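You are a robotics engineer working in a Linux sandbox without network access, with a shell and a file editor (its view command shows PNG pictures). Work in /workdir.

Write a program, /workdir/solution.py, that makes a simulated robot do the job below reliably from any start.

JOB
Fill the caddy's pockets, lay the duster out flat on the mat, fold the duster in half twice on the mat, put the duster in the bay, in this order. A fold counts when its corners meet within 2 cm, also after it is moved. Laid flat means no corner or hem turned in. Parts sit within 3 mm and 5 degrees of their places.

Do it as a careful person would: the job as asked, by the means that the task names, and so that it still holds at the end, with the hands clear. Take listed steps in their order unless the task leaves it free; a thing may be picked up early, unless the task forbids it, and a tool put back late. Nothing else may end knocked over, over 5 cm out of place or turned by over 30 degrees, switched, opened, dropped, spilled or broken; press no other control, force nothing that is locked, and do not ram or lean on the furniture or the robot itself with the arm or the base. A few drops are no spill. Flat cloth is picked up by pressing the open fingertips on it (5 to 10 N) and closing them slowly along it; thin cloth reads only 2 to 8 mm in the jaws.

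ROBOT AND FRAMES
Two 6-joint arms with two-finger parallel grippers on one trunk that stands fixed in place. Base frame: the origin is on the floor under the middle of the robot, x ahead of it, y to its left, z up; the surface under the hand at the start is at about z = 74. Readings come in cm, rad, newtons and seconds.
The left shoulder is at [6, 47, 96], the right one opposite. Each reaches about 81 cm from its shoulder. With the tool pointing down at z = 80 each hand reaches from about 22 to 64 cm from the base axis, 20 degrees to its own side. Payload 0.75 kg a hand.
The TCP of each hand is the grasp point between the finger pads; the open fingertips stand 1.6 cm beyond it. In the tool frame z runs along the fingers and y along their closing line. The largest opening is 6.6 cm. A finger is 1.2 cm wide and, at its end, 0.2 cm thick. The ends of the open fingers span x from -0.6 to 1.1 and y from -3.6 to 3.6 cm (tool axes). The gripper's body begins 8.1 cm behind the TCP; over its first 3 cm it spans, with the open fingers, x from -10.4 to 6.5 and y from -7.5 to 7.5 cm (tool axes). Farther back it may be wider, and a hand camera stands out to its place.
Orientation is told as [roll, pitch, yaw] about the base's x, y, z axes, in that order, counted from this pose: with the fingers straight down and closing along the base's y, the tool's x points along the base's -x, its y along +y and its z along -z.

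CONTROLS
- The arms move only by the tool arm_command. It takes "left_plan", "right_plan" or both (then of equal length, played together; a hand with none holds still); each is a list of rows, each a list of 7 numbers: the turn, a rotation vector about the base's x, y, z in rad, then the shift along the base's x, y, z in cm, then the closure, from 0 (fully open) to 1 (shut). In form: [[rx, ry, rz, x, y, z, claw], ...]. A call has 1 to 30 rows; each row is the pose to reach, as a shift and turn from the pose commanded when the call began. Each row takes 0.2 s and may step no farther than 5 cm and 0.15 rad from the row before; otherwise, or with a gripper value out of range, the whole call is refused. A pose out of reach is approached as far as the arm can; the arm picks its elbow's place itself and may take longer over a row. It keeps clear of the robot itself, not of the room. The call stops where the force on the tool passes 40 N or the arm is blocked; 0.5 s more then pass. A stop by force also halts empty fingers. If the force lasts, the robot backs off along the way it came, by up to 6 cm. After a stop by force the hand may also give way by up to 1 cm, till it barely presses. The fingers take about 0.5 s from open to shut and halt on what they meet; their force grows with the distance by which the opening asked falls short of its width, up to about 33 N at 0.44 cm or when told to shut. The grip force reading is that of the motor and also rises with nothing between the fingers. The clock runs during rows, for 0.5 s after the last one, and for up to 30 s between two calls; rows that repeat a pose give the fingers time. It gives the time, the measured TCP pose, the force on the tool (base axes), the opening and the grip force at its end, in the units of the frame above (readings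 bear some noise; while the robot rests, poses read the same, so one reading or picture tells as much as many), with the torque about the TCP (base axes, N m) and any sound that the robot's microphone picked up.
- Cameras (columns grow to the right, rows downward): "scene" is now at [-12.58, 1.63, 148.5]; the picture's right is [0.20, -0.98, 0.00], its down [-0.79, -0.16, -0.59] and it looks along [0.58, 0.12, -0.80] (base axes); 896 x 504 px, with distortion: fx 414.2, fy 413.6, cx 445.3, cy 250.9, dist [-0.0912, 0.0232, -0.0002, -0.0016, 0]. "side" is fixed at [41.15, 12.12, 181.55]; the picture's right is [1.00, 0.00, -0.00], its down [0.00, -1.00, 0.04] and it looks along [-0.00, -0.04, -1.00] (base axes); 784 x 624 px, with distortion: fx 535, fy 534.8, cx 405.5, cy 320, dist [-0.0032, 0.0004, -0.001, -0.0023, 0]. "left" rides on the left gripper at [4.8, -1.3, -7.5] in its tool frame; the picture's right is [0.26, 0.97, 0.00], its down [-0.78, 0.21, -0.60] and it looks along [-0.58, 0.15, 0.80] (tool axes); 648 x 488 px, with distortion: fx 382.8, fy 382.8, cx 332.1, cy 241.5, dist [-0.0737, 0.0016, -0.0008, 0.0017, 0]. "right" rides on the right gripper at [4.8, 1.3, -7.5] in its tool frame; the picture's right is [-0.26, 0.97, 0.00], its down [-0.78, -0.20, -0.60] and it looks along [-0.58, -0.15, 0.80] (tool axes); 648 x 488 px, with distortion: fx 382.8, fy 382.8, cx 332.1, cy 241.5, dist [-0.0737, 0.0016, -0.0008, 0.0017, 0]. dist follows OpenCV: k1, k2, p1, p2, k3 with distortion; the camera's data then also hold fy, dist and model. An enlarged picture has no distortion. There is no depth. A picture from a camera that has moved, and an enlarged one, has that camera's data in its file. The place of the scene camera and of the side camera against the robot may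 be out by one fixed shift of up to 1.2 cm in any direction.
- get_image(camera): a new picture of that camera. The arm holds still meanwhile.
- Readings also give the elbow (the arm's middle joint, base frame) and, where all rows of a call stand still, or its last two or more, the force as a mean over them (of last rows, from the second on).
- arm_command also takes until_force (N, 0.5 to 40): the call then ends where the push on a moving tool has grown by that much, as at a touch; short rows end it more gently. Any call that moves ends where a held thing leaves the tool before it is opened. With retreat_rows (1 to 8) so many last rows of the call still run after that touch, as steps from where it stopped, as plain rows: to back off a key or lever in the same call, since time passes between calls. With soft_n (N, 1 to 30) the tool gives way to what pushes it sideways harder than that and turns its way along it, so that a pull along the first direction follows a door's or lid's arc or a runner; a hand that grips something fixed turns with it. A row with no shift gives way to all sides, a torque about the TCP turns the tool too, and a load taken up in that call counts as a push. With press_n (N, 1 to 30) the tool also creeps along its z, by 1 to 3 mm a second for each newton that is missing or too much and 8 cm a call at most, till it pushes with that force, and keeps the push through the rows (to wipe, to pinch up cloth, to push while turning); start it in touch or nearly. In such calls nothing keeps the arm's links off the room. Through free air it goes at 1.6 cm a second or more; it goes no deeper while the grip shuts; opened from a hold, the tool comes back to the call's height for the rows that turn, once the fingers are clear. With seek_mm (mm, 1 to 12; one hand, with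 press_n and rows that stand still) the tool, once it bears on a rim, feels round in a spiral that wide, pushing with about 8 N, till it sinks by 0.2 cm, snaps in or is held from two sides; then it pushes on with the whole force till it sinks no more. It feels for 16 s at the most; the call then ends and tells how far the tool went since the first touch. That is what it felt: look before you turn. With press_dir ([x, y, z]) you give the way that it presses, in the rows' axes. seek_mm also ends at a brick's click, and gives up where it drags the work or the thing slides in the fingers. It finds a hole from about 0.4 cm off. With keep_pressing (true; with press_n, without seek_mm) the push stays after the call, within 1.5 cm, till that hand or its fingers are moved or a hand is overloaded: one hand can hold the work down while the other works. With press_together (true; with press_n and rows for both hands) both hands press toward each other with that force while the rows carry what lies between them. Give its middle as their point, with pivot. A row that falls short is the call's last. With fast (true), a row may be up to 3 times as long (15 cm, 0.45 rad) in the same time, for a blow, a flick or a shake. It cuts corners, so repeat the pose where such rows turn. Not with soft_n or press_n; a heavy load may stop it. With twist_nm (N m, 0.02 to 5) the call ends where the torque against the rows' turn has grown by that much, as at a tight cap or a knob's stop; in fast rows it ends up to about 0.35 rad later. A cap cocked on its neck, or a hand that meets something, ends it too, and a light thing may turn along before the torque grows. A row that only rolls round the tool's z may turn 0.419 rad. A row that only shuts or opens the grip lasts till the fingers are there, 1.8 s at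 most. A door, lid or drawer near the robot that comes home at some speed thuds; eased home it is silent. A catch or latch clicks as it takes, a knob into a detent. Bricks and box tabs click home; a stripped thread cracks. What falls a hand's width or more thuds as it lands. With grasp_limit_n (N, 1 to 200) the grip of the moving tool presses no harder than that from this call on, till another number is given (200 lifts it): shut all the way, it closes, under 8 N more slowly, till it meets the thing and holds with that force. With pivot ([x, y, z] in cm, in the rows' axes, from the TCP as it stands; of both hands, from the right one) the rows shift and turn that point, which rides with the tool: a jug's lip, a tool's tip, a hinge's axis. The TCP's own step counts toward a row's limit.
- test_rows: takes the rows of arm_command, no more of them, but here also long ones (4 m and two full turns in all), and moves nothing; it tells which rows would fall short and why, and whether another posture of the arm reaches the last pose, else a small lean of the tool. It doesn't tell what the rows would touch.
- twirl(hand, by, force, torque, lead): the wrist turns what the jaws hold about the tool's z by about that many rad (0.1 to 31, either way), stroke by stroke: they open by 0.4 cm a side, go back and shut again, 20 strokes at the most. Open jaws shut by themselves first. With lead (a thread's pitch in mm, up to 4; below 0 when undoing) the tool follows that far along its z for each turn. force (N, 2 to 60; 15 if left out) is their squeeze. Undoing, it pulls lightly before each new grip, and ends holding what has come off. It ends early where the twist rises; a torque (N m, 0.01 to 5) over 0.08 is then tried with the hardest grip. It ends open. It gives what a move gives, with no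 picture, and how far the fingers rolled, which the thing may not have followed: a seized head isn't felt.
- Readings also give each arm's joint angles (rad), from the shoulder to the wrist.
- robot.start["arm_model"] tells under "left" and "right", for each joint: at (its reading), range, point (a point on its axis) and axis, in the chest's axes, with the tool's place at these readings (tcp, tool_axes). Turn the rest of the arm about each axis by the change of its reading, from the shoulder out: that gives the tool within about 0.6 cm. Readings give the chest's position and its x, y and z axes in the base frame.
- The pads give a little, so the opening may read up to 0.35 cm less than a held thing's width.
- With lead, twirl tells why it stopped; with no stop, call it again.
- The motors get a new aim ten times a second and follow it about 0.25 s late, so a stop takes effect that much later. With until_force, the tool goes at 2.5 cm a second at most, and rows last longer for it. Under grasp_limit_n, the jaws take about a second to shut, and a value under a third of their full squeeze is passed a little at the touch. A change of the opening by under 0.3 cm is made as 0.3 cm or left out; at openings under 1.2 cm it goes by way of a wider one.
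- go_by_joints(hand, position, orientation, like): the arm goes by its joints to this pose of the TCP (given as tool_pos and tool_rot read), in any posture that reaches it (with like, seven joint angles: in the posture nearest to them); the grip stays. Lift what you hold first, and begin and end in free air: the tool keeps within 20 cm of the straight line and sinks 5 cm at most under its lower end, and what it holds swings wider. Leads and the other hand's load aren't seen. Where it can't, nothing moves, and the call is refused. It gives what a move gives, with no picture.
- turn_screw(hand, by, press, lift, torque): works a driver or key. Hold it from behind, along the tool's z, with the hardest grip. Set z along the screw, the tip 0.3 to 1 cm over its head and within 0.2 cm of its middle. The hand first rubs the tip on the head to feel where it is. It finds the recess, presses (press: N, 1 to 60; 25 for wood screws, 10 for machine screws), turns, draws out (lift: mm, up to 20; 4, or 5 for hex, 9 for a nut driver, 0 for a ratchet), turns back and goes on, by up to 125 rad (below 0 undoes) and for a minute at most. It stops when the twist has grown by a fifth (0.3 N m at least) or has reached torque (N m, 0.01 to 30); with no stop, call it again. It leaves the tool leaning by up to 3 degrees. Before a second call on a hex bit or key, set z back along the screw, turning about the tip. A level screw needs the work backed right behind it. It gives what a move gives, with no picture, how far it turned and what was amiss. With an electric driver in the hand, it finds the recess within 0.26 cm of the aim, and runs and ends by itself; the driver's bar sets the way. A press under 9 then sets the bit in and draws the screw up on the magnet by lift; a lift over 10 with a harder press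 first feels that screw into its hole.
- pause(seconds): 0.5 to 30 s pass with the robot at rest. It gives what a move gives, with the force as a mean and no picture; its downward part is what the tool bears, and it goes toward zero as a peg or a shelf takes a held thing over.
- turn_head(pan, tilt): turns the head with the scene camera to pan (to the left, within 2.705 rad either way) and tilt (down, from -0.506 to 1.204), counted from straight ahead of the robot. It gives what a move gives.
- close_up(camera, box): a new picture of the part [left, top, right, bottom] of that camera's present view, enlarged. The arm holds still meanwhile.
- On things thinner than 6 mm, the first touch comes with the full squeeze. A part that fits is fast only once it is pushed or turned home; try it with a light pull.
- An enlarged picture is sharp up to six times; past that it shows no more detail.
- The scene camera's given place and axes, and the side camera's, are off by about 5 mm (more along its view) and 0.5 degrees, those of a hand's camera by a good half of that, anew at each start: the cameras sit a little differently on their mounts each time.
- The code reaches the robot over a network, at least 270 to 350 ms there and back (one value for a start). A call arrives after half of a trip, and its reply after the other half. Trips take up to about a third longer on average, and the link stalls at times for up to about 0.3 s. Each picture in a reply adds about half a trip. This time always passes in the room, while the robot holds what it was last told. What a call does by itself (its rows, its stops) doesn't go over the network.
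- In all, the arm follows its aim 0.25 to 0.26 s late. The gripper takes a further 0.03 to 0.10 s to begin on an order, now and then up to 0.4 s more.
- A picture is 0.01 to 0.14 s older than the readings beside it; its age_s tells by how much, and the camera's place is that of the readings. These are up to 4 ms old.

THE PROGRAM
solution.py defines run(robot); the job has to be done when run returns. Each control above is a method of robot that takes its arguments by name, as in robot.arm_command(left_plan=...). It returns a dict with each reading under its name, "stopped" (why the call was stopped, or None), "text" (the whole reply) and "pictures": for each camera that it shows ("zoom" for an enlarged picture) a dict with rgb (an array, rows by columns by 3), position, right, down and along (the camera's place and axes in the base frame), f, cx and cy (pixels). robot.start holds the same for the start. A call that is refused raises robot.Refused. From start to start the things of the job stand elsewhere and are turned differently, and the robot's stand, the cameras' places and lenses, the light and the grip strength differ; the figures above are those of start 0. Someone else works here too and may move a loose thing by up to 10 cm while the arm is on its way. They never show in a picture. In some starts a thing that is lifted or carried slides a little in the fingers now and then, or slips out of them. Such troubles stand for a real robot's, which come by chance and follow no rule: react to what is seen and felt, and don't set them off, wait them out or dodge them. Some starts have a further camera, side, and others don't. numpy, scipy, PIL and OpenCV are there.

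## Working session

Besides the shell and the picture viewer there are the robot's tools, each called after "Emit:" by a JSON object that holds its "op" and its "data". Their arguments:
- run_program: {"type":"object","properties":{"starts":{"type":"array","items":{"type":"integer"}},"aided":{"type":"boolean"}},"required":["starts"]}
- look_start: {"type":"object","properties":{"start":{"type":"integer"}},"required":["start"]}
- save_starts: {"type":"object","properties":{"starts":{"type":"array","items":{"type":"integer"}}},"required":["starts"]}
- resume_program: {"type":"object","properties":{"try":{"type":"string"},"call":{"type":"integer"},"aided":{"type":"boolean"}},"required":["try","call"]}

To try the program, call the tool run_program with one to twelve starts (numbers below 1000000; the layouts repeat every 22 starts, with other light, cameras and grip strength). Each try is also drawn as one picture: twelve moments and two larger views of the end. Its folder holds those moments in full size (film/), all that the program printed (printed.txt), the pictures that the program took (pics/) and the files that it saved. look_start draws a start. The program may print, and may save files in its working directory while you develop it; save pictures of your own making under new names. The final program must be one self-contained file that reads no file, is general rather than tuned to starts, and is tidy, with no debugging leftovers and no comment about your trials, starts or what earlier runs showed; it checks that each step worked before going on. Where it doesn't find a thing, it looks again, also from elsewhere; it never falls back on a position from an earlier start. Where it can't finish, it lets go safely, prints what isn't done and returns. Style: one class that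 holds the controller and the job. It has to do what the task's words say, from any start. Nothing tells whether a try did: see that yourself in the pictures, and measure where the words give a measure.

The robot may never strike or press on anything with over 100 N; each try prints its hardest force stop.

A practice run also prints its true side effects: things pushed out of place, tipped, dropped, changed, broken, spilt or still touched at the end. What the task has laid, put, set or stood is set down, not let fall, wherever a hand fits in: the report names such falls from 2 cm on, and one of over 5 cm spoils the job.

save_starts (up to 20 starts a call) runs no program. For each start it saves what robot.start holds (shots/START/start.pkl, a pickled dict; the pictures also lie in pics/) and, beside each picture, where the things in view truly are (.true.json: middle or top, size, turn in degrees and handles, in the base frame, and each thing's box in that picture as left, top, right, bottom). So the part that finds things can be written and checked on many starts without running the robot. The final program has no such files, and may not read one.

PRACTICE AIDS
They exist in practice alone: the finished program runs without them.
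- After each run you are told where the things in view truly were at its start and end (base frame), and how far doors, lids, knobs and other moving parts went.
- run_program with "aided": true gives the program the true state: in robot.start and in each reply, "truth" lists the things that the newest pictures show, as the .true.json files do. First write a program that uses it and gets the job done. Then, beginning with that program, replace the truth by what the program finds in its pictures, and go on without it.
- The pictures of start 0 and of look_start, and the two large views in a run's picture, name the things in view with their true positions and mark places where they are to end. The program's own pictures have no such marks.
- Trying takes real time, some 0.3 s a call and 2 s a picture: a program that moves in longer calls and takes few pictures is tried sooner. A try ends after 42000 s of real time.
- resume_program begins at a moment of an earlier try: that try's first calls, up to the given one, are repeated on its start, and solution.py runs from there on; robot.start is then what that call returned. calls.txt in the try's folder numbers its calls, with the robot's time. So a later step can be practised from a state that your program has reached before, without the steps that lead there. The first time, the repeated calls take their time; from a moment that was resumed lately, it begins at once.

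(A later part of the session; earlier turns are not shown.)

```bash
cd /workdir; cat src/d_ctrl.py; cat dev/h1.py
```

```text
# ---------------------------------------------------------------- the job

class CaddyJob:
    """The controller of the two arms and the cameras, and the job that they do."""

    def __init__(self, robot):
        self.robot = robot
        self.state = robot.start
        chest = np.array(self.state["chest position"], float)
        self.arms = {hand: arm_shape(self.state["arm_model"][hand], chest, SIDE[hand]) for hand in SIDE}
        self.aim = {hand: self.reading(hand) for hand in SIDE}
        self.gap = {hand: self.state[hand + "_opening"] for hand in SIDE}
        self.posture = {hand: [float(angle) for angle in self.state[hand + "_joint angles"]] for hand in SIDE}
        self.frame = {name: view_of(picture) for name, picture in self.state["pictures"].items()}
        self.scene_fix = (np.eye(3), np.zeros(3))
        self.shots = {hand: [] for hand in SIDE}
        self.mat = None
        self.caddy = None
        self.found = {}
        self.doubted = set()
        self.handled = Counter()
        self.failures = Counter()
        self.laid = None
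        self.missed = []
        self.dice = np.random.default_rng(0)
        self.began = time.monotonic()

    # ------------------------------------------------------------ moving

    def call(self, control, **arguments):
        try:
            reply = getattr(self.robot, control)(**arguments)
        except self.robot.Refused as refusal:
            return {"stopped": "refused", "text": str(refusal)}
        if "left_tool_pos" in reply:
            self.state = reply
        return reply

    def note(self, text):
        print(text)

    def reading(self, hand):
        return (np.array(self.state[hand + "_tool_pos"], float),
                Rotation.from_euler("xyz", self.state[hand + "_tool_rot"]).as_matrix() @ DOWNWARD)

    def pose(self, hand):
        """Where the tool really is."""
        return true_pose(self.arms[hand], *self.reading(hand))

    def goal(self, hand):
        """Where the tool is told to be; it trails this by friction and load."""
        return true_pose(self.arms[hand], *self.aim[hand])

    def opening(self, hand):
        return self.state[hand + "_opening"]

    def travel(self, paths, speed=18.0, rows=1, rest=0, **options):
        """Lead hands through waypoints (place, axes, gap); None keeps a value. True unless stopped."""
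        route = [{hand: (*self.goal(hand), self.gap[hand]) for hand in paths}]
        for points in zip(*paths.values()):
            ends = {hand: [old if new is None else new for old, new in zip(route[-1][hand], (*point, None, None, None))]
                    for hand, point in zip(paths, points)}
            route += rows_between(self.arms, route[-1], ends, speed * ROW_TIME, 0.13, rows)
        plan, last = [], {hand: (*self.aim[hand], self.gap[hand]) for hand in paths}
        for row in route[1:]:
            ends = {hand: (*motor_pose(self.arms[hand], place, axes), gap) for hand, (place, axes, gap) in row.items()}
            plan += rows_between(self.arms, last, ends, 4.9, 0.146, 1)
            last = ends
        plan += plan[-1:] * rest
        return all(self.play(plan[first:first + 30], options) for first in range(0, len(plan), 30))

    def play(self, rows, options):
        plans = {hand + "_plan": [] for hand in rows[0]}
        for row in rows:
            for hand, (place, axes, gap) in row.items():
                change = np.r_[turn_of(axes @ self.aim[hand][1].T), place - self.aim[hand][0]]
                plans[hand + "_plan"].append([*change.tolist(), float(np.clip(1 - gap / FULL_GAP, 0, 1))])
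        reply = self.call("arm_command", **plans, **options)
        stopped = reply["stopped"] or "out of reach" in reply["text"]
        if stopped:
            self.call("pause", seconds=0.5)
        for hand, (place, axes, gap) in rows[-1].items():
            self.aim[hand] = self.reading(hand) if stopped else (place, axes)
            self.gap[hand] = gap
        return not stopped

    def move(self, hand, place=None, axes=None, gap=None, **options):
        return self.travel({hand: [(place, axes, gap)]}, **options)

    def shift(self, hand, offset, **options):
        return self.move(hand, self.goal(hand)[0] + offset, **options)

    def making_up(self, hand, pose):
        """The command for a pose, with what the tool now lacks of its command added."""
        now, goal = self.pose(hand), self.goal(hand)
        return goal[0] + pose[0] - now[0], pose[1] @ now[1].T @ goal[1]

    def steer(self, hand, pose, **options):
        return self.move(hand, *self.making_up(hand, pose), rest=1, **options)

    def home(self, hand):
        return self.arms[hand].shoulder + [24.0, 6.0 * SIDE[hand], 6.0]

    def way_home(self, hand):
        place, axes = self.goal(hand)
        return [(np.r_[place[:2], max(place[2], TABLE + 15)], axes), (), (self.home(hand), tool_axes(0.0), FULL_GAP)]

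    def park(self, *hands):
        """Take hands up and out of the scene camera's view of the table; by its joints, an arm that is stuck."""
        self.travel({hand: self.way_home(hand) for hand in hands}, speed=22, rest=1)
        for hand in hands:
            if norm(self.pose(hand)[0] - self.home(hand)) > 8:
                self.travel({hand: self.way_home(hand)}, speed=22, rest=1)
            if norm(self.pose(hand)[0] - self.home(hand)) > 8:
                self.call("go_by_joints", hand=hand, position=self.home(hand).tolist(), orientation=[0, 0, 0],
                          like=self.posture[hand])
            if norm(self.reading(hand)[0] - self.aim[hand][0]) > 1.2:
                self.call("pause", seconds=0.5)
                self.aim[hand] = self.reading(hand)

    # ------------------------------------------------------------ looking

    def grab(self, camera, box=None):
        if box is None:
            self.frame[camera] = view_of(self.call("get_image", camera=camera)["pictures"][camera])
            return self.frame[camera]
        return view_of(self.call("close_up", camera=camera, box=box)["pictures"]["zoom"])

    def levelled(self, view):
        rotation, shift = self.scene_fix
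        return posed(view, view.place + shift, rotation @ view.axes)

    def scene(self, points=None):
        """A picture of the scene camera: all of its view, or enlarged round these points."""
        if points is None:
            return self.levelled(self.grab("scene"))
        whole = self.levelled(self.frame["scene"])
        pixels = project(whole, points).reshape(-1, 2)
        size = np.array(whole.rgb.shape[1::-1])
        low = np.clip(pixels.min(0), 0, size - 40)
        high = np.clip(pixels.max(0), low + 39, size)
        return self.levelled(self.grab("scene", [int(value) for value in np.r_[low, high]]))

    def shoot(self, hand):
        return Bag(view=self.grab(hand), reading=self.reading(hand))

    def glance(self, hand):
        return hand_view(self.arms[hand], self.shoot(hand))

    # ------------------------------------------------------------ calibrating

    def find_table(self):
        """Face the mat and level the scene camera on it."""
        for pan, tilt in ((-0.1, 0.9), (0.4, 0.8), (-0.6, 0.8), (0.0, 0.6)):
            self.call("turn_head", pan=pan, tilt=tilt)
            self.call("pause", seconds=0.5)
            self.mat = find_mat(self.scene())
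            if self.mat is None:
                continue
            view = self.scene(at_height(square(self.mat.centre, 22), 0.0))
            found = align_to_mat(view, self.mat, at_height(self.mat.centre, 0.0), True)
            if found:
                self.scene_fix = (found[0].axes @ view.axes.T, found[0].place - view.place)
                return True
        return False

    def mat_viewpoints(self, hand, count):
        """Poses, as unlike one another as can be, from which the hand's camera sees the mat."""
        arm, rng, poses = self.arms[hand], np.random.default_rng(0), []
        for _ in range(4000):
            place = at_height(self.mat.centre + rng.uniform([-22, -40], [12, 40]), rng.uniform(17, 27))
            axes = tool_axes(heading(place - arm.shoulder) + rng.uniform(-1.3, 1.3), rng.uniform(-0.3, 0.7))
            sight = axes @ [-0.45, 0, 0.89]
            spot = place[:2] - sight[:2] * (place[2] - TABLE + 3) / sight[2]
            if (np.abs(spot - self.mat.centre).max() < 14 and place[0] > 27 and place[1] * SIDE[hand] > -14
                    and reaches(arm, place, axes, 1.5)):
                poses.append((place, axes))
        angles = np.array([inverse(arm, *pose) for pose in poses]) * [2, 1, 1, 1, 1, 0.6]
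        chosen = [int(norm(angles - np.median(angles, 0)).argmin())]
        while len(chosen) < count:
            chosen.append(int(norm(angles[:, None] - angles[chosen]).min(1).argmax()))
        order = chosen[:1]
        while len(order) < count:
            order.append(min(set(chosen) - set(order), key=lambda k: norm(angles[k] - angles[order[-1]])))
        return [poses[k] for k in order]

    def refit_arm(self, hand):
        """Find the joint offsets, base shift and camera mount that explain all pictures of the mat."""
        arm, shots = self.arms[hand], self.shots[hand]
        doubt = np.repeat([0.04, 0.04, 0.9, 0.3, 0.006], 3)

        def residuals(errors):
            parts = [errors / doubt]
            for shot in shots:
                view = hand_view(arm, shot, errors)
                parts += [turn_of(view.axes @ shot.true.axes.T) / 0.0015, (view.place - shot.true.place) / 0.06]
            return np.concatenate(parts)

        fit = least_squares(residuals, arm.errors, loss="soft_l1", f_scale=2.0, x_scale=doubt)
        arm.errors = fit.x
        return float(np.median(np.abs(fit.fun[15:])))

    def calibrate(self, hand):
        arm = self.arms[hand]
        for place, axes in self.mat_viewpoints(hand, 8):
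            self.move(hand, place, axes, FULL_GAP, speed=22, rest=3)
            shot = self.shoot(hand)
            found = align_to_mat(hand_view(arm, shot), self.mat, self.pose(hand)[0], len(self.shots[hand]) < 3)
            if found:
                shot.true = found[0]
                self.shots[hand].append(shot)
                spread = self.refit_arm(hand)
        return len(self.shots[hand]) >= 5 and spread < 1.5
from pa import *
import traceback,calendar
STOP=calendar.timegm(time.gmtime()[:3]+(19,2,0))
class Over(BaseException): pass
seen_strip=job.is_strip; job.is_strip=lambda sh: sh.ok
class H(P3):
    plan={}; far=None; pending=None; after_draw=None; on_mat=0
    def time_spent(s): return 0.
    def call(s,c,**k):
        if time.time()>STOP: raise Over
        r=super().call(c,**k)
        if c=='go_by_joints' or 'out of reach' in r['text']: s.note('   REACH',c,[l for l in r['text'].split('\n') if 'reach' in l])
        return r
    def corners(s): return s.to_table(s.truth['duster']['own_corners'])
    def spread_of(s): C=s.corners(); return norm(C[:,None]-C[None]).max()
    def look(s,tag,c,r=13): s.tag='probe '+tag; s.scene(np.vstack([box(c,r,0.),box(c,r-3,5.)])); s.tag=None
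    def mark(s,tag): s.log[-1]['err']=(tag,s.far,s.near); s.log[-1]['order']=s.order; s.dump()
    def err1(s,tag):
        C=s.corners(); E=[C[b]-C[a] for a,b in zip(s.far,s.near)]; s.log[-1]['err']=(tag,s.far,s.near); s.dump(); f=lambda v:'[%5.1f %5.1f %4.1f]'%tuple(v)
        s.note('ER1 %-8s'%tag,*map(f,E),'top %.1f'%(s.truth['duster']['top_z']-74)); return max(norm(e[:2]) for e in E)
    def rel(s,tag,pic=None):
        if pic is not None: s.look(tag,pic)
        C=s.corners(); o=C[s.order[0]]; s.mark(tag); f=lambda v:'[%5.1f %5.1f %4.1f]'%tuple(v)
        s.note('ER4 %-8s'%tag,'max %.1f'%s.spread_of(),'top %.1f'%(s.truth['duster']['top_z']-74),*[f(C[k]-o) for k in s.order[1:]],'| z %.1f'%(o[2]-74),*[h[0]+' tip '+f(o-s.tip(h))+' r%.2f o%.2f'%(np.arcsin(s.pose(h)[1][1,2]),s.opening(h)) for h in SIDE if s.tip(h)[2]<92])
        return s.spread_of()
    def pinch(s,poses,*a,**k):
        ok=super().pinch(poses,*a,**k)
        if not ok: s.note('MISSED')
        return ok
    def open_further(s,d,passes): k=super().open_further(d,passes); s.note('PASS',k); return k
    def draw_onto_mat(s,sh): ok=super().draw_onto_mat(sh); s.note('PASS','draw' if ok else 'nodraw'); return ok
    def lay_flat(s): s.after_draw=s.pending=None; return super().lay_flat()
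    def fold_lengthwise(s,poses):
        s.note('FOLD1'); C=s.corners(); o=np.argsort(-C[:,0]); s.far=sorted(o[:2],key=lambda k:-C[k,1]); s.near=sorted(o[2:],key=lambda k:-C[k,1]); s.order=[s.far[1],s.near[1],s.near[0],s.far[0]]
        super().fold_lengthwise(poses); s.pending='fold1'
    def zoom(s,h,c,tag,r=4.5):
        s.tag='wide '+tag; w=s.glance(h); s.mark(tag)
        px=project(w,np.vstack([box(c,r,0.),box(c,r,3.)])); size=np.array(w.rgb.shape[1::-1]); lo=np.clip(px.min(0),0,size-40); hi=np.clip(px.max(0),lo+39,size)
        s.tag='zoom '+tag; s.grab(h,[int(v) for v in np.r_[lo,hi]]); s.log[-1]['c']=c; s.mark(tag); s.tag=None
    def views(s,p):
        c=p.corners[0]; s.look('top',c-2,6.5); s.mark('top')
        for az,low in((60,0),(60,1),(100,1)):
            for a in np.radians([az,az+10,az+20]):
                ax=tool_axes(a+np.pi,.7 if low else .55)
                pose=tip_pose(at_height(c+12*toward(a),1.4),ax) if low else (at_height(c,.5)-ax@(HAND_CAMERA+[-6.75,0,21.75]),ax)
                if reaches(s.arms[L],*pose) and s.is_clear(*pose,FULL_GAP):
                    s.travel({L:([(np.r_[pose[0][:2],TABLE+13],pose[1],FULL_GAP)] if s.tip(L)[2]>TABLE+16 else [])+[pose]},speed=22,rest=2)
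                    s.zoom(L,c,'%s %d'%('low' if low else 'high',np.degrees(a))); break
        s.park(L)
    def see_shape(s):
        sh=super().see_shape(); tag,s.pending=s.pending,None
        if tag=='fold1':
            e=s.err1(tag); s.note('  strip %.1f'%e,sh and (seen_strip(sh),s.is_on_mat(sh)))
            if sh: sh.ok=(e<2.4 or seen_strip(sh)) and has_shape(sh,CLOTH/2,CLOTH,2.6)
        elif tag=='nogrip': s.err1(tag)
        elif tag: s.rel(tag); s.note('  packet est %.1f'%corner_gap(sh),sh and s.is_on_mat(sh,1.5))
        elif sh: sh.ok=False
        return sh
    def draw_right(s,sh,y):
        s.after_draw='drawn2'; sh=super().draw_right(sh,y); s.on_mat=s.spread_of()
        if corner_gap(sh)<9: s.views(sh)
        return sh
    def shake_out(s): s.after_draw=s.pending=None; super().shake_out(); s.note('PASS shake')
    def draw_along(s,*a,**k): ok=super().draw_along(*a,**k); s.pending=s.after_draw; return ok
    def is_neat(s,p): return p is not None and corner_gap(p)<9 and s.spread_of()<3.3
    def grip_across(s,h,sh):
        s.note('FOLD2',h,sh.centre,'%.0f'%np.degrees(sh.yaw)); ok=super().grip_across(h,sh); s.note('  GRIP',ok,s.opening(h)); s.pending='nogrip'
        if ok: s.look('held',sh.centre,17); s.err1('held')
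        return ok
    def fold_across(s,h): s.folding=h; super().fold_across(h); s.folding=None; s.pending='fold2'
    def lay_down(s,paths,*a):
        h=getattr(s,'folding',None)
        if h: s.tag='probe hang'; s.scene(np.vstack([box(s.tip(h),11,2.),box(s.tip(h),11,17.)])); s.tag=None; s.rel('hang')
        super().lay_down(paths,*a)
        if h: s.rel('laid',s.tip(h)[:2]+[0,7])
    def stow(s,p):
        q=super().stow(p); s.rel('end',s.bay_centre()); s.note('RESULT',q is not None,'mat %.1f bay %.1f'%(s.on_mat,s.spread_of())); return q
    def scoop(s,p,gap):
        ok=super().scoop(p,gap); s.note('SCOOP',gap,ok); s.rel('scoop',p.centre); s.pending='noscoop'; return ok
    def lay_in_bay(s,p): super().lay_in_bay(p); s.after_draw=None
    def see_in_bay(s):
        s.tag='bay'; d=super().see_in_bay(); s.tag=None; s.rel('bay'); s.pending=None
        if d:
            s.note('  bay est %.1f'%corner_gap(d),d.sides,d.blunt,d.centre-s.bay_centre(),'%.0f'%np.degrees(d.yaw),'over %.1f'%(np.abs((d.outline-s.bay_centre())@s.caddy[1][:2,:2])-BAY_HALF).max())
            c=d.corners[0]
            for az,lean in product(np.radians([70,90,110,130]),(.4,.2,0.)):
                ax=tool_axes(az+np.pi,lean); pose=(at_height(c,.5)-ax@(HAND_CAMERA+[-8,0,26]),ax)
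                if reaches(s.arms[R_],*pose) and s.is_clear(*pose,FULL_GAP):
                    s.travel({R_:[(pose[0]+5*UP,pose[1],FULL_GAP),pose]},speed=22,rest=2); s.zoom(R_,c,'bay %d'%np.degrees(az)); s.park(R_); break
        return d
    def cycle(s):
        for bad in range(4):
            try:
                for p in iter(s.fold_twice,None): s.stow(p); s.shake_out()
                break
            except Exception:
                traceback.print_exc(file=s.out); s.out.flush(); s.folding=None; s.travel({h:[(None,None,4.)] for h in SIDE}); s.park(*SIDE)
def main(j):
    try:
        setup(j); ok=j.fill_caddy(); j.note('PARTS',ok)
        if ok: j.cycle()
    except Over: j.note('END')
```

```bash
cd /workdir; sed -n 272,346p src/f_duster.py; cat src/b_cloth.py
```

```text
        return None

    def apart(self, hold, lines):
        """Waypoints for both hands at the ends of level lines (centre, height, and heading if not along y)."""
        paths, lean = {hand: [] for hand in SIDE}, float(np.interp(hold.width, [12, 22], [0.75, 0.3]))
        for (centre, height, *line), hand in product(lines, SIDE):
            line = line[0] if line else np.pi / 2
            axes = tool_axes(line - np.pi * (hand == LEFT), lean) if hold.facing else tool_axes(line - np.pi / 2)
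            paths[hand].append((centre + SIDE[hand] * hold.width / 2 * toward(line), height, axes))
        return paths

    def hand_span(self):
        return float(norm(self.tip(LEFT) - self.tip(RIGHT)))

    def hang_between(self, hold, centre, height, **options):
        """Lift what both hands hold, and swing it square to the robot."""
        left, right = self.tip(LEFT)[:2], self.tip(RIGHT)[:2]
        start, twist = (left + right) / 2, wrap(heading(left - right) - np.pi / 2)
        hold.width = self.hand_span() + 0.8
        self.carry(self.apart(hold, [(start + part ** 2 * (centre - start), part * height, np.pi / 2 + twist * (1 - part ** 2))
                                     for part in np.linspace(0.25, 1, 4)]), **options)

    def pull_taut(self, hold, centre, height):
        """Draw the hands apart till the cloth holds them back."""
        while hold.width < 42 and hold.width - self.hand_span() < 1.7 and all(map(self.holds_cloth, SIDE)):
            hold.width += 2.0
            self.carry(self.apart(hold, [(centre, height)]), rest=1)
        hold.width = self.hand_span() + 0.8

    def spread(self, duster, hold, way, on_mat):
        """Hang the duster between both hands and lay it down, moving this way along x."""
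        if not self.pinch(hold.poses, 4.5 if hold.facing else 4.3, duster.centre):
            self.put_back(*SIDE)
            return
        way = np.array([way, 0])
        self.hang_between(hold, self.work_centre(False) - 8 * way, 30.0)
        self.pull_taut(hold, self.work_centre(False) - 8 * way, 30.0)
        end = self.work_centre(on_mat) + (CLOTH / 2 - (6.0 if hold.facing else 1.8)) * way
        end[1] = max(end[1], self.mat.centre[1] - 25 + hold.width / 2)
        self.laid = [end + [0, side * hold.width / 2] for side in (1, -1)]
        self.carry(self.apart(hold, [(end - 31 * way, 28.0)]), rest=3)
        self.lay_down(self.apart(hold, [(end - 17 * way, 15.0), (end - 4.5 * way, 4.2)]))
        hold.width -= 0.0 if hold.facing else min(2.4, hold.width - 17.5)
        self.lay_down(self.apart(hold, [(end, 1.0)]))
        if hold.facing:
            self.smooth_out({hand: 2.6 * way for hand in SIDE})
        else:
            self.smooth_out({hand: 0.8 * way + [0, 2 * SIDE[hand]] for hand in SIDE}, 1.5)

    def trail(self, duster, hand, pose):
        """Hang the duster from one pinch, so that it untwists, and trail it across the bench."""
        if not self.pinch({hand: pose}, inward=duster.centre):
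            self.park(hand)
            return
        start, end = self.work_centre(False) + {LEFT: [[1, -16], [-6, 22]], RIGHT: [[11, 14], [-10, -12]]}[hand]
        axes = tool_axes(heading(start - self.arms[hand].shoulder[:2]))
        self.carry({hand: [(self.tip(hand), 15.0, pose[1]), ((self.tip(hand)[:2] + start) / 2, 36.0, axes),
                           (start, 36.0, axes)]}, speed=16)
        self.lay_down({hand: [(start + part * (end - start), height, axes)
                              for part, height in ((0.5, 19.0), (0.9, 4.5), (1.0, 1.5))]})
        self.smooth_out({hand: 1.5 * unit(end - start)})
        self.laid = [end, end]

    def bend_back(self, shape, corner):
        """Grip a corner that stands up by its faces and bend it the other way, so that it stays flat."""
        inward, options = bisector(shape, corner), []
        spot = shape.corners[corner] + 1.9 * inward
        for hand, side in product(SIDE, (1, -1)):
            yaw, shoulder = heading(side * across(inward)), self.arms[hand].shoulder[:2]
            pose, twist = self.stance(hand, at_height(spot, 0.45), yaw, gap=5.0), abs(wrap(yaw - heading(spot - shoulder)))
            if pose and twist < 2.2:
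                options.append((twist + 3 * abs(pose[1][2, 0]) + 0.05 * norm(spot + 12 * inward - shoulder), hand, pose))
        if not options:
            return False
        _, hand, pose = min(options, key=itemgetter(0))


# ---------------------------------------------------------------- the duster

CLOTH = 29.3
TIME_LIMIT = 36000.0
CORNER_GAP = 3.0
WIDE_GAP = 6.5
FOUR_PLIES = 0.28
LOWER_EXTRA = 0.3
FIRST_LAY = ((25, 15.5, 0.5), (22, 12.5, 0.7), (14, 11, 0.85), (8.5, 9, 0.85), (3, 5.5, 0.85), (1.5, 3.5, 0.7), (1, 1, 0.3))
SECOND_LAY = ((24, 16, 0.6), (21, 12, 0.8), (12, 9, 1.1), (3.2, 5.5, 1.25), (1.5, 3.2, 1.1), (0.6, 1.3, 0.85))
OUTLINE_STEP = 0.25
WAYS_TO_REACH = sorted(product(0.075 * np.arange(-3, 11), np.arange(0, 1.1, 0.06), (0, 0.1, 0.25)),
                       key=lambda way: np.dot(np.abs(way), [0.45, 1, 3]))
CORNER_WEIGHTS = [4.0, 0.8, -0.9, -3.0, -2.0, 1.9, -3.2]


def pressing(force):
    """The options of a move that bears down on the cloth with this force."""
    return {"press_n": force, "press_dir": [0, 0, -1]}


def yellowness(view):
    red, green, blue = np.moveaxis(colours(view).smooth, -1, 0)
    return (np.minimum(red, green) - blue - 1.5 * np.maximum(0.68 * red - green, 0)) / (red + green + blue + 25)


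def find_duster(view, region, height=0.2):
    """The largest yellow patch within these corners, as an even, counter-clockwise outline at this height."""
    score = yellowness(view)
    inside = np.zeros(score.shape, np.uint8)
    rim = np.linspace(region, np.roll(region, -1, 0), 12, axis=1).reshape(-1, 2)
    cv2.fillPoly(inside, [project(view, at_height(rim, 1.0)).astype(np.int32)], 1)
    labels, count = ndimage.label((score > 0.095) & (inside > 0))
    if not count:
        return None
    patch = labels == np.bincount(labels[labels > 0]).argmax()
    mask = ndimage.binary_dilation(patch, iterations=4) & (score > 0.45 * np.median(score[patch]))
    pixels = max(cv2.findContours(mask.astype(np.uint8), cv2.RETR_EXTERNAL, cv2.CHAIN_APPROX_NONE)[0], key=len)[:, 0]
    spots = ndimage.gaussian_filter1d(on_level(view, pixels, height)[:, :2], 1.5, axis=0, mode="wrap")
    area = cv2.contourArea(spots.astype(np.float32), True)
    if abs(area) < 60:
        return None
    spots = np.vstack([spots, spots[:1]])[::int(np.sign(area))]
    run = np.r_[0, np.cumsum(norm(np.diff(spots, axis=0)))]
    outline = np.stack([np.interp(np.arange(0, run[-1], OUTLINE_STEP), run, row) for row in spots.T], -1)
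    moments = cv2.moments(outline.astype(np.float32))
    return Bag(outline=outline, area=abs(area), view=view, whole=bool(in_picture(view, pixels).all()),
               shape=fit_shape(outline), centre=np.array([moments["m10"], moments["m01"]]) / moments["m00"])


def depth_in(outline, points):
    """How far plane points lie inside an outline; below zero outside."""
    flat = np.reshape(points, (-1, 2))
    distances = cdist(flat, outline)
    nearest = distances.argmin(1)
    inward = across(np.roll(outline, -2, 0) - np.roll(outline, 2, 0))[nearest]
    return (distances.min(1) * np.sign(np.sum((flat - outline[nearest]) * inward, -1))).reshape(np.shape(points)[:-1])


def bends(outline, reach):
    """How far the outline turns left at each point, between chords of this length."""
    steps = int(round(reach / OUTLINE_STEP))
    before, after = outline - np.roll(outline, steps, 0), np.roll(outline, -steps, 0) - outline
    return np.arctan2(np.sum(across(before) * after, -1), np.sum(before * after, -1))


def bulge(outline, first, last):
    """How far the outline strays from its chord between two of its points."""
    run = np.roll(outline, -first, 0)[:(last - first) % len(outline) + 1]
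    return float(np.abs((run - run[0]) @ across(unit(run[-1] - run[0]))).max())


def cloth_near(duster, spot, radius, step):
    """Pixels of the cloth round a spot, clear of its outline."""
    offsets = np.mgrid[-radius:radius:step, -radius:radius:step].reshape(2, -1).T
    points = spot + offsets[norm(offsets) < radius]
    depth = depth_in(duster.outline, points)
    return project(duster.view, at_height(points[depth >= min(0.35, depth.max())], 0.2))


def lightness(view):
    smooth = colours(view).smooth
    return cv2.GaussianBlur(np.log(smooth[..., 0] + smooth[..., 1] + 10), (0, 0), 0.6)


def outline_tips(duster, laid):
    """The points of the outline, each with the odds that it is one of the duster's own corners.

    A corner is crisp and evenly lit, and lies far from where the duster was last held. The end of
    a fold is blunt, has a grey sheen, or has an inner edge running into it.
    """
    outline, light = duster.outline, lightness(duster.view)
    slope, yellow = np.hypot(*np.gradient(light)), yellowness(duster.view)
    whole = cloth_near(duster, duster.centre, 20, 0.7)
    plain_slope, plain_yellow = (np.median(sample(image, whole, 0)) for image in (slope, yellow))
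    trailing = np.zeros(len(outline)) if laid is None else cdist(outline, np.linspace(*laid, 30)).min(1)
    fine, middle = bends(outline, 0.5), bends(outline, 2.0)
    sharp = bends(outline, 0.75) + middle
    tips = []
    for index in np.nonzero((sharp == ndimage.maximum_filter1d(sharp, 19, mode="wrap")) & (middle > 0.5))[0]:
        close, wide = (cloth_near(duster, outline[index], radius, 0.2) for radius in (2.0, 4.0))
        rough = np.ptp(np.percentile(sample(light, wide, 0), [3, 97]))
        signs = [min(fine[index], 1.3), min(middle[index], 1.6),
                 np.log(np.percentile(sample(slope, close, 0), 97) / plain_slope + 0.01),
                 1 - np.percentile(sample(yellow, close, 0), 5) / plain_yellow, rough,
                 trailing[index] / max(trailing.max(), 1), 1]
        tips.append(Bag(index=int(index), spot=outline[index], rough=rough, signs=signs,
                        odds=float(1 / (1 + np.exp(-np.dot(CORNER_WEIGHTS, signs))))))
    return tips


def pair_merit(duster, a, b):
    """What a pass from two tips is worth: most when they are the ends of one hem."""
    length = norm(a.spot - b.spot)
    strays = min(bulge(duster.outline, a.index, b.index), bulge(duster.outline, b.index, a.index))
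    hem = np.exp(-(strays / 2.0) ** 2) * min(length / 27, 1) ** 2 * (length < CLOTH + 2)
    both, neither = a.odds * b.odds, (1 - a.odds) * (1 - b.odds)
    return (both * (0.85 + 0.15 * hem if length < CLOTH + 2 else 0.55)
            + (1 - both - neither) * (0.3 + 0.4 * hem) + neither * 0.15)


def fit_rectangle(outline):
    """The rectangle that follows most of an outline."""
    centre, size, angle = cv2.minAreaRect(outline.astype(np.float32))
    yaw = wrap(np.radians(angle), np.pi / 2)
    size = size if abs(wrap(np.radians(angle), np.pi)) <= np.pi / 4 else size[::-1]
    a = least_squares(lambda a: (np.abs((outline - a[:2]) @ about_z(a[4])[:2, :2]) - a[2:4]).max(1),
                      np.r_[centre, np.array(size) / 2, yaw], loss="soft_l1", f_scale=0.15).x
    return Bag(centre=a[:2], size=2 * a[2:4], yaw=a[4])


def fit_side(outline, start, end):
    """The line, as a point and a direction, that the outline follows midway between these two points."""
    along = (outline - start) @ unit(end - start) / norm(end - start)
    aside = (outline - start) @ across(unit(end - start))
    near = (np.abs(along - 0.5) < 0.34) & (np.abs(aside) < 4)
    if near.sum() >= 8:
        line = least_squares(lambda a: a[0] + a[1] * along[near] - aside[near], [0, 0], loss="soft_l1", f_scale=0.15).x
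        start, end = np.array([start, end]) + np.cumsum(line)[:, None] * across(unit(end - start))
    return start, unit(end - start)


def fit_shape(outline):
    """The four straight sides of an outline. Corners run far left, near left, near right, far right."""
    shape = fit_rectangle(outline)
    shape.outline = outline
    box = square(shape.centre, shape.size / 2, shape.yaw)
    lines = [fit_side(outline, *ends) for ends in zip(box, np.roll(box, -1, 0))]
    shape.corners = np.array([a + u * np.linalg.lstsq(np.stack([u, -v], 1), b - a, rcond=None)[0][0]
                              for (a, u), (b, v) in zip(lines[-1:] + lines[:-1], lines)])
    sides = np.roll(shape.corners, -1, 0) - shape.corners
    shape.sides, shape.blunt = norm(sides), cdist(shape.corners, outline).min(1)
    shape.skew = float(np.abs(np.sum(unit(sides) * unit(np.roll(sides, 1, 0)), 1)).max())
    shape.stray = float(np.abs(np.min([(outline - a) @ across(u) for a, u in lines], 0)).max())
    return shape


def has_shape(shape, depth, width, within):
    """Whether a shape is a whole rectangle of about this size along x and along y."""
    errors = np.r_[shape.sides - [depth, width, depth, width], shape.blunt, shape.stray, 7 * shape.skew]
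    return bool(np.abs(errors).max() < within)


def is_flat(shape):
    return has_shape(shape, CLOTH, CLOTH, 1.15)


def is_strip(shape):
    """Whether a shape is that of the duster with its halves square on one another, the crease toward the robot."""
    depths, lengths = shape.sides[::2], shape.sides[1::2]
    return bool(np.abs(depths - 14.45).max() < 1.05 and np.ptp(depths) < 1.2 and np.abs(lengths - 29.6).max() < 0.8
                and shape.blunt.max() < 1.2 and shape.stray < 1.3 and shape.skew < 0.09)


def corner_gap(packet):
    """About how far the packet's four corners lie apart, told by how far any of them sticks out."""
    if packet is None or not has_shape(packet, CLOTH / 2 + 0.5, CLOTH / 2 + 0.5, 3.2):
        return np.inf
    ends, shut = packet.corners[2:], packet.corners[2]
    points = (packet.outline - shut) @ np.array([across(unit(ends[1] - ends[0])), unit(ends.mean(0) - shut)]).T
    points = points[points.min(1) > 8]
    reach = points.max(0)
    return float(1.2 + 1.2 * np.maximum(reach - 14.5, 0).sum() + 0.5 * norm(points - reach).min())


def middle_line(shape):
    """For each hand, its end of the shape's middle line and the heading from there along it."""
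    ends = {LEFT: shape.corners[:2].mean(0), RIGHT: shape.corners[2:].mean(0)}
    line = heading(ends[LEFT] - ends[RIGHT])
    return ends, {LEFT: line - np.pi, RIGHT: line}


def bisector(shape, corner):
    """The way from a corner into the shape."""
    return unit(unit(np.roll(shape.corners, -corner, 0)[[1, -1]] - shape.corners[corner]).sum(0))


def standing_corner(duster, shape):
    """Which corner of an otherwise open duster stands up, as its shaded face shows, or None."""
    if np.abs(shape.sides - CLOTH).max() > 1.6 or np.sort(shape.blunt)[1] > 1.15:
        return None
    light = lightness(duster.view)
    plain = np.median(sample(light, cloth_near(duster, duster.centre, 20, 0.7), 0))
    for corner in np.argsort(-shape.blunt):
        near = cloth_near(duster, shape.corners[corner] + (shape.blunt[corner] + 0.8) * bisector(shape, corner), 2.6, 0.15)
        if 1.15 <= shape.blunt[corner] < 3.2 and np.percentile(sample(light, near, 0), 2) < plain - 0.08:
            return int(corner)
    return None
```

```bash
cd /workdir; sed -n 1,110p src/a_geom.py; cat dev/pa.py | head -80; cat dev/dbg.py
```

```text
"""Fill the service caddy, then lay the duster flat, fold it twice and stow it in the bay.

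Lengths are in cm and angles in rad. All places are told in a table frame: the base frame as the
scene camera sees it once that camera has been levelled on the cutting mat. Each arm is calibrated
into the same frame from its hand camera's pictures of the mat.
"""
import time
from collections import Counter
from functools import lru_cache, partial
from itertools import chain, permutations, product
from operator import attrgetter, itemgetter
from types import SimpleNamespace as Bag

import cv2
import numpy as np
from scipy import ndimage
from scipy.optimize import least_squares
from scipy.spatial.distance import cdist
from scipy.spatial.transform import Rotation

LEFT, RIGHT = "left", "right"
SIDE = {LEFT: 1.0, RIGHT: -1.0}
UP = np.array([0.0, 0.0, 1.0])
TABLE = 74.0
DOWNWARD = np.diag([-1.0, 1.0, -1.0])
FULL_GAP = 6.59
TIP = np.array([0.3, 0.0, 1.65])
HAND_CAMERA = np.array([4.8, 0.0, -7.5])
ROW_TIME = 0.2
MAT_HALF, MAT_CELL = 18.5, 37.0 / 8.5


# ---------------------------------------------------------------- geometry

def turn(vector):
    return cv2.Rodrigues(np.asarray(vector, float))[0]


def turn_of(matrix):
    return Rotation.from_matrix(matrix).as_rotvec()


def about_y(angle):
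    c, s = np.cos(angle), np.sin(angle)
    return np.array([[c, 0, s], [0, 1, 0], [-s, 0, c]])


def about_z(angle):
    c, s = np.cos(angle), np.sin(angle)
    return np.array([[c, -s, 0], [s, c, 0], [0, 0, 1]])


def wrap(angle, period=2 * np.pi):
    return (angle + period / 2) % period - period / 2


def norm(vectors):
    return np.linalg.norm(vectors, axis=-1)


def unit(vectors):
    vectors = np.asarray(vectors, float)
    return vectors / np.maximum(norm(vectors), 1e-9)[..., None]


def heading(vector):
    return float(np.arctan2(vector[1], vector[0]))


def toward(angle):
    return np.array([np.cos(angle), np.sin(angle)])


def across(vectors):
    """The plane vectors turned a quarter to the left."""
    vectors = np.asarray(vectors, float)
    return np.stack([-vectors[..., 1], vectors[..., 0]], -1)


def at_height(points, height):
    """The plane points raised to this height over the table."""
    points = np.asarray(points, float)[..., :2]
    return np.concatenate([points, np.broadcast_to(TABLE + height, points.shape[:-1])[..., None]], -1)


def square(centre, half, yaw=0.0):
    """Corners of a rectangle, counter-clockwise from the one at +x, +y."""
    return np.asarray(centre)[:2] + (np.array([[1, 1], [-1, 1], [-1, -1], [1, -1]]) * half) @ about_z(yaw)[:2, :2].T


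def level(vector):
    return np.r_[vector[:2], 0.0]


def tool_axes(yaw, lean=0.0, roll=0.0):
    """A tool that faces yaw and closes across it, with its fingers leaning forward and rolled to the left."""
    return about_z(yaw) @ turn([roll, 0, 0]) @ about_y(np.pi - lean)


# ---------------------------------------------------------------- kinematics

def arm_shape(model, chest, side):
    """Link lengths of an arm, with room for the errors that the calibration finds."""
    point, tcp = np.array(model["point"]), np.array(model["tcp"])
    upper = point[3] - point[1]
    slope = np.arctan2(upper[:2] @ toward(-side * model["at"][0]), upper[2])
    return Bag(side=side, shoulder=point[1] + chest, upper=norm(upper), crank=slope - model["at"][1],
               fore=norm(point[5] - point[3]), hand=norm(tcp - point[5]),
               limits=np.delete(np.array(model["range"]), 2, 0), errors=np.zeros(15))

from cl3 import *
TN=dict(zip([p.name for p in PARTS],['small screw pot','spare push switch','spare lock relay','fuse case','pocket torch','pocket line tester','lens cleaner bottle']))
class P3(D3):
    def tr(s,p):
        t=s.truth.get(TN[p.name]); return t and f"true {s.to_table(t['centre'])[:2]} foot {t['foot_top_z'][0]-74:.1f} yaw {t['yaw']} tilt {t['tilt']}"
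    def survey(s):
        s.tag='survey'; ok=super().survey(); s.log[-1]['found']=dict(s.found); s.log[-1]['caddy']=s.caddy; s.dump(); s.save(f's{s.n}.pkl')
        s.note('SURVEY',''.join('S' if s.is_seated(p) else '-' if p.name not in s.found else 'u' if s.found[p.name][1][2,2]>.9 else 'F' for p in PARTS),s.caddy and s.caddy[0][:2])
        for p in PARTS:
            t=s.truth.get(TN[p.name])
            if t and (p.name not in s.found or t['tilt']>3 or norm(placed(s.found[p.name],p.height/2*UP)-s.to_table(t['centre']))>.3): s.note('   !!',p.name,s.found.get(p.name,[0])[0],s.tr(p))
        return ok
    def move_part(s,pl):
        s.note('MOVE',pl.part.name,pl.hand,'seat' if pl.rim else 'aside',f'cost {pl.cost:.1f} lean {np.degrees(np.arcsin(-pl.grip[1][2,0])):.0f} w {pl.width}',s.found[pl.part.name][0][:2],pl.target[0][:2]); s.tag='pick '+pl.part.name; super().move_part(pl)
    def pick(s,pl):
        h=super().pick(pl); s.note('  picked',h,pl.held and pl.held[0]-undone(pl.grip)[0],s.opening(pl.hand),s.tr(pl.part)); s.tag='put '+pl.part.name; return h
    def check_hold(s,pl,v):
        held=pl.held; h=super().check_hold(pl,v); s.log[-1].update(held=held,held2=pl.held,caddy=s.caddy,hand=pl.hand); s.dump(); return h
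    def put(s,pl,*a):
        ok=super().put(pl,*a); s.note('  put',ok,s.opening(pl.hand)); return ok
    def recognise(s,v,h):
        old=set(s.found); super().recognise(v,h)
        if s.log[-1]['cam']!='scene': s.note('  handlook',set(s.found)-old)
import sys,time,pickle,os
from job import *
np.set_printoptions(precision=2, suppress=True, linewidth=200)
cv2.setNumThreads(1)
class Dbg(CaddyJob):
    def __init__(s,robot):
        s.out=open('log.txt','w'); s.n=0; s.t0=time.time(); s.truth={}; s.log=[]; s.tag=None
        st=robot.start
        if 'arm_model' not in st:
            s.robot=robot; return
        s.keep(st); super().__init__(robot)
    def keep(s,r):
        for t in r.get('truth') or []: s.truth[t['name']]=t
    def call(s,c,**k):
        r=super().call(c,**k); s.n+=1; s.keep(r)
        if r.get('stopped') and 'until_force' not in k: s.note('   STOPPED '+str(r['stopped']))
        if c in('get_image','close_up'):
            P=next(iter(r['pictures'].values()))
            s.log.append(dict(n=s.n,cam=k['camera'],tag=s.tag,pic={a:b for a,b in P.items() if a!='rgb'},read={a:b for a,b in s.state.items() if a not in('pictures','text','truth')},truth=dict(s.truth),fix=s.scene_fix,arms={h:Bag(**vars(a)) for h,a in s.arms.items()},mat=s.mat,gap=dict(s.gap)))
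            pickle.dump(s.log,open('log.pkl','wb'))
        return r
    def note(s,*a): print(f"[{s.n}|p{len(s.log)}|t{s.state['t']:.0f}|r{time.time()-s.t0:.0f}]",*a,file=s.out,flush=True)
    def show(s,tag,*hs):
        s.note(tag,*(f"{h[0]}: p={s.pose(h)[0]} e={s.pose(h)[0]-s.goal(h)[0]} F={s.state[h+'_wrist_force']} o={s.opening(h)} g={s.state[h+'_grasp_force']}" for h in hs))
    def side(s,pts):
        w=s.frame['side']; px=project(w,pts).reshape(-1,2); size=np.array(w.rgb.shape[1::-1])
        lo=np.clip(px.min(0),0,size-40); hi=np.clip(px.max(0),lo+39,size)
        return s.grab('side',[int(v) for v in np.r_[lo,hi]])
    def save(s,name=None):
        d={k:v for k,v in vars(s).items() if k not in('robot','out','log','shots')}
        pickle.dump(d,open(name or f'state{s.n}.pkl','wb')); s.note('saved state')
    def restore(s,name):
        st=s.robot.start; vars(s).update(pickle.load(open(name,'rb'))); s.t0=time.time(); s.shots={h:[] for h in SIDE}
    def off(s):
        "table frame minus true frame, at the mat"
        return np.r_[s.mat.centre-np.array(s.truth['mat']['top'][:2]),0]
    def to_table(s,P):
        P=np.array(P,float); m=np.array(s.truth['mat']['top']); return (P-m)@about_z(s.mat.yaw).T+at_height(s.mat.centre,0.)
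    def dus(s,tag=''):
        d=s.truth['duster']; s.note('duster',tag,d['own_corners'],'open',d['lies_open'],'top',d['top_z']); return s.to_table(d['own_corners'])
def box(c,r,h=0.):
    return at_height(np.array(c)[:2]+r*np.array([[1,1],[1,-1],[-1,1],[-1,-1.]]),h)
def loadlog(run):
    import glob
    run=sorted(glob.glob(f'/workdir/runs/{run}' if 'start' in run else f'/workdir/runs/{run}*'))[0]
    log=pickle.load(open(run+'/log.pkl','rb')); fs=[f for f in sorted(glob.glob(run+'/pics/*.png'),key=lambda f:int(os.path.basename(f).split('_')[0])) if not os.path.basename(f).startswith('000')]
    for e,f in zip(log,fs[len(fs)-len(log):] if 0<len(fs)-len(log)<3 else fs): e['file']=f
    return log
def getview(e):
    v=view_of({**e['pic'],'rgb':cv2.imread(e['file'])[:,:,::-1].copy()}); h=e['cam']
    if h=='scene': return posed(v,v.place+e['fix'][1],e['fix'][0]@v.axes)
    if h=='side': return v
    return hand_view(e['arms'][h],Bag(view=v,reading=getread(e,h)))
def getread(e,h): return np.array(e['read'][h+'_tool_pos']),Rotation.from_euler('xyz',e['read'][h+'_tool_rot']).as_matrix()@DOWNWARD
def getpose(e,h): return true_pose(e['arms'][h],*getread(e,h))
def totable(e,P):
    m=np.array(e['truth']['mat']['top']); return (np.array(P,float)-m)@about_z(e['mat'].yaw).T+at_height(e['mat'].centre,0.)
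L,R_=LEFT,RIGHT
def start_no(): 
    import re
    return int(re.search(r'start(\d+)',os.getcwd()).group(1))
def setup(j):
    f=f'/workdir/cache/{start_no()}.pkl'; os.makedirs('/workdir/cache',exist_ok=True)
    j.park(L,R_)
    if os.path.exists(f):
        j.mat,j.scene_fix,errs,j.frame['scene']=pickle.load(open(f,'rb')); j.call('turn_head',pan=-0.1,tilt=0.9)
        for h in SIDE: j.arms[h].errors=errs[h]
    else:
        assert j.find_table()
        for h in (R_,L):
            j.tag='cal'; ok=j.calibrate(h); a=j.arms[h].errors
            j.note(h,ok,len(j.shots[h]),'%.2f'%j.refit_arm(h),np.degrees(a[:6]),a[6:12],np.degrees(a[12:])); j.park(h)
        j.frame['scene'].maps.clear()
        pickle.dump((j.mat,j.scene_fix,{h:j.arms[h].errors for h in SIDE},j.frame['scene']),open(f,'wb'))
    j.tag=None
def guarded(cls,body):
    def run(robot):
        import traceback
        j=cls(robot)
        try: body(j)
        except Exception: traceback.print_exc(file=j.out); j.out.flush(); print('EXC')
    return run
```

```bash
cd /workdir; for d in runs/098_start*; do echo == $d; grep -h -E "FOLD1|strip|ER4|RESULT|GRIP|SCOOP" $d/printed.txt $d/*.log 2>/dev/null | cut -c1-170 | head -60; done | head -230; ls runs/098_start13
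```

```text
== runs/098_start0
== runs/098_start1
== runs/098_start10
== runs/098_start12
== runs/098_start13
== runs/098_start14
== runs/098_start16
== runs/098_start19
== runs/098_start5
== runs/098_start6
== runs/098_start8
== runs/098_start9
calls.txt
film
film.png
log.pkl
log.txt
pics
printed.txt
s110.pkl
s130.pkl
s131.pkl
s145.pkl
s162.pkl
s182.pkl
s188.pkl
s204.pkl
s21.pkl
s219.pkl
s244.pkl
s267.pkl
s293.pkl
s3.pkl
s308.pkl
s321.pkl
s337.pkl
s360.pkl
s377.pkl
s395.pkl
s41.pkl
s412.pkl
s429.pkl
s452.pkl
s488.pkl
s501.pkl
s521.pkl
s540.pkl
s559.pkl
s582.pkl
s59.pkl
s608.pkl
s622.pkl
s667.pkl
s715.pkl
s733.pkl
s74.pkl
s748.pkl
s93.pkl
solution.py
```

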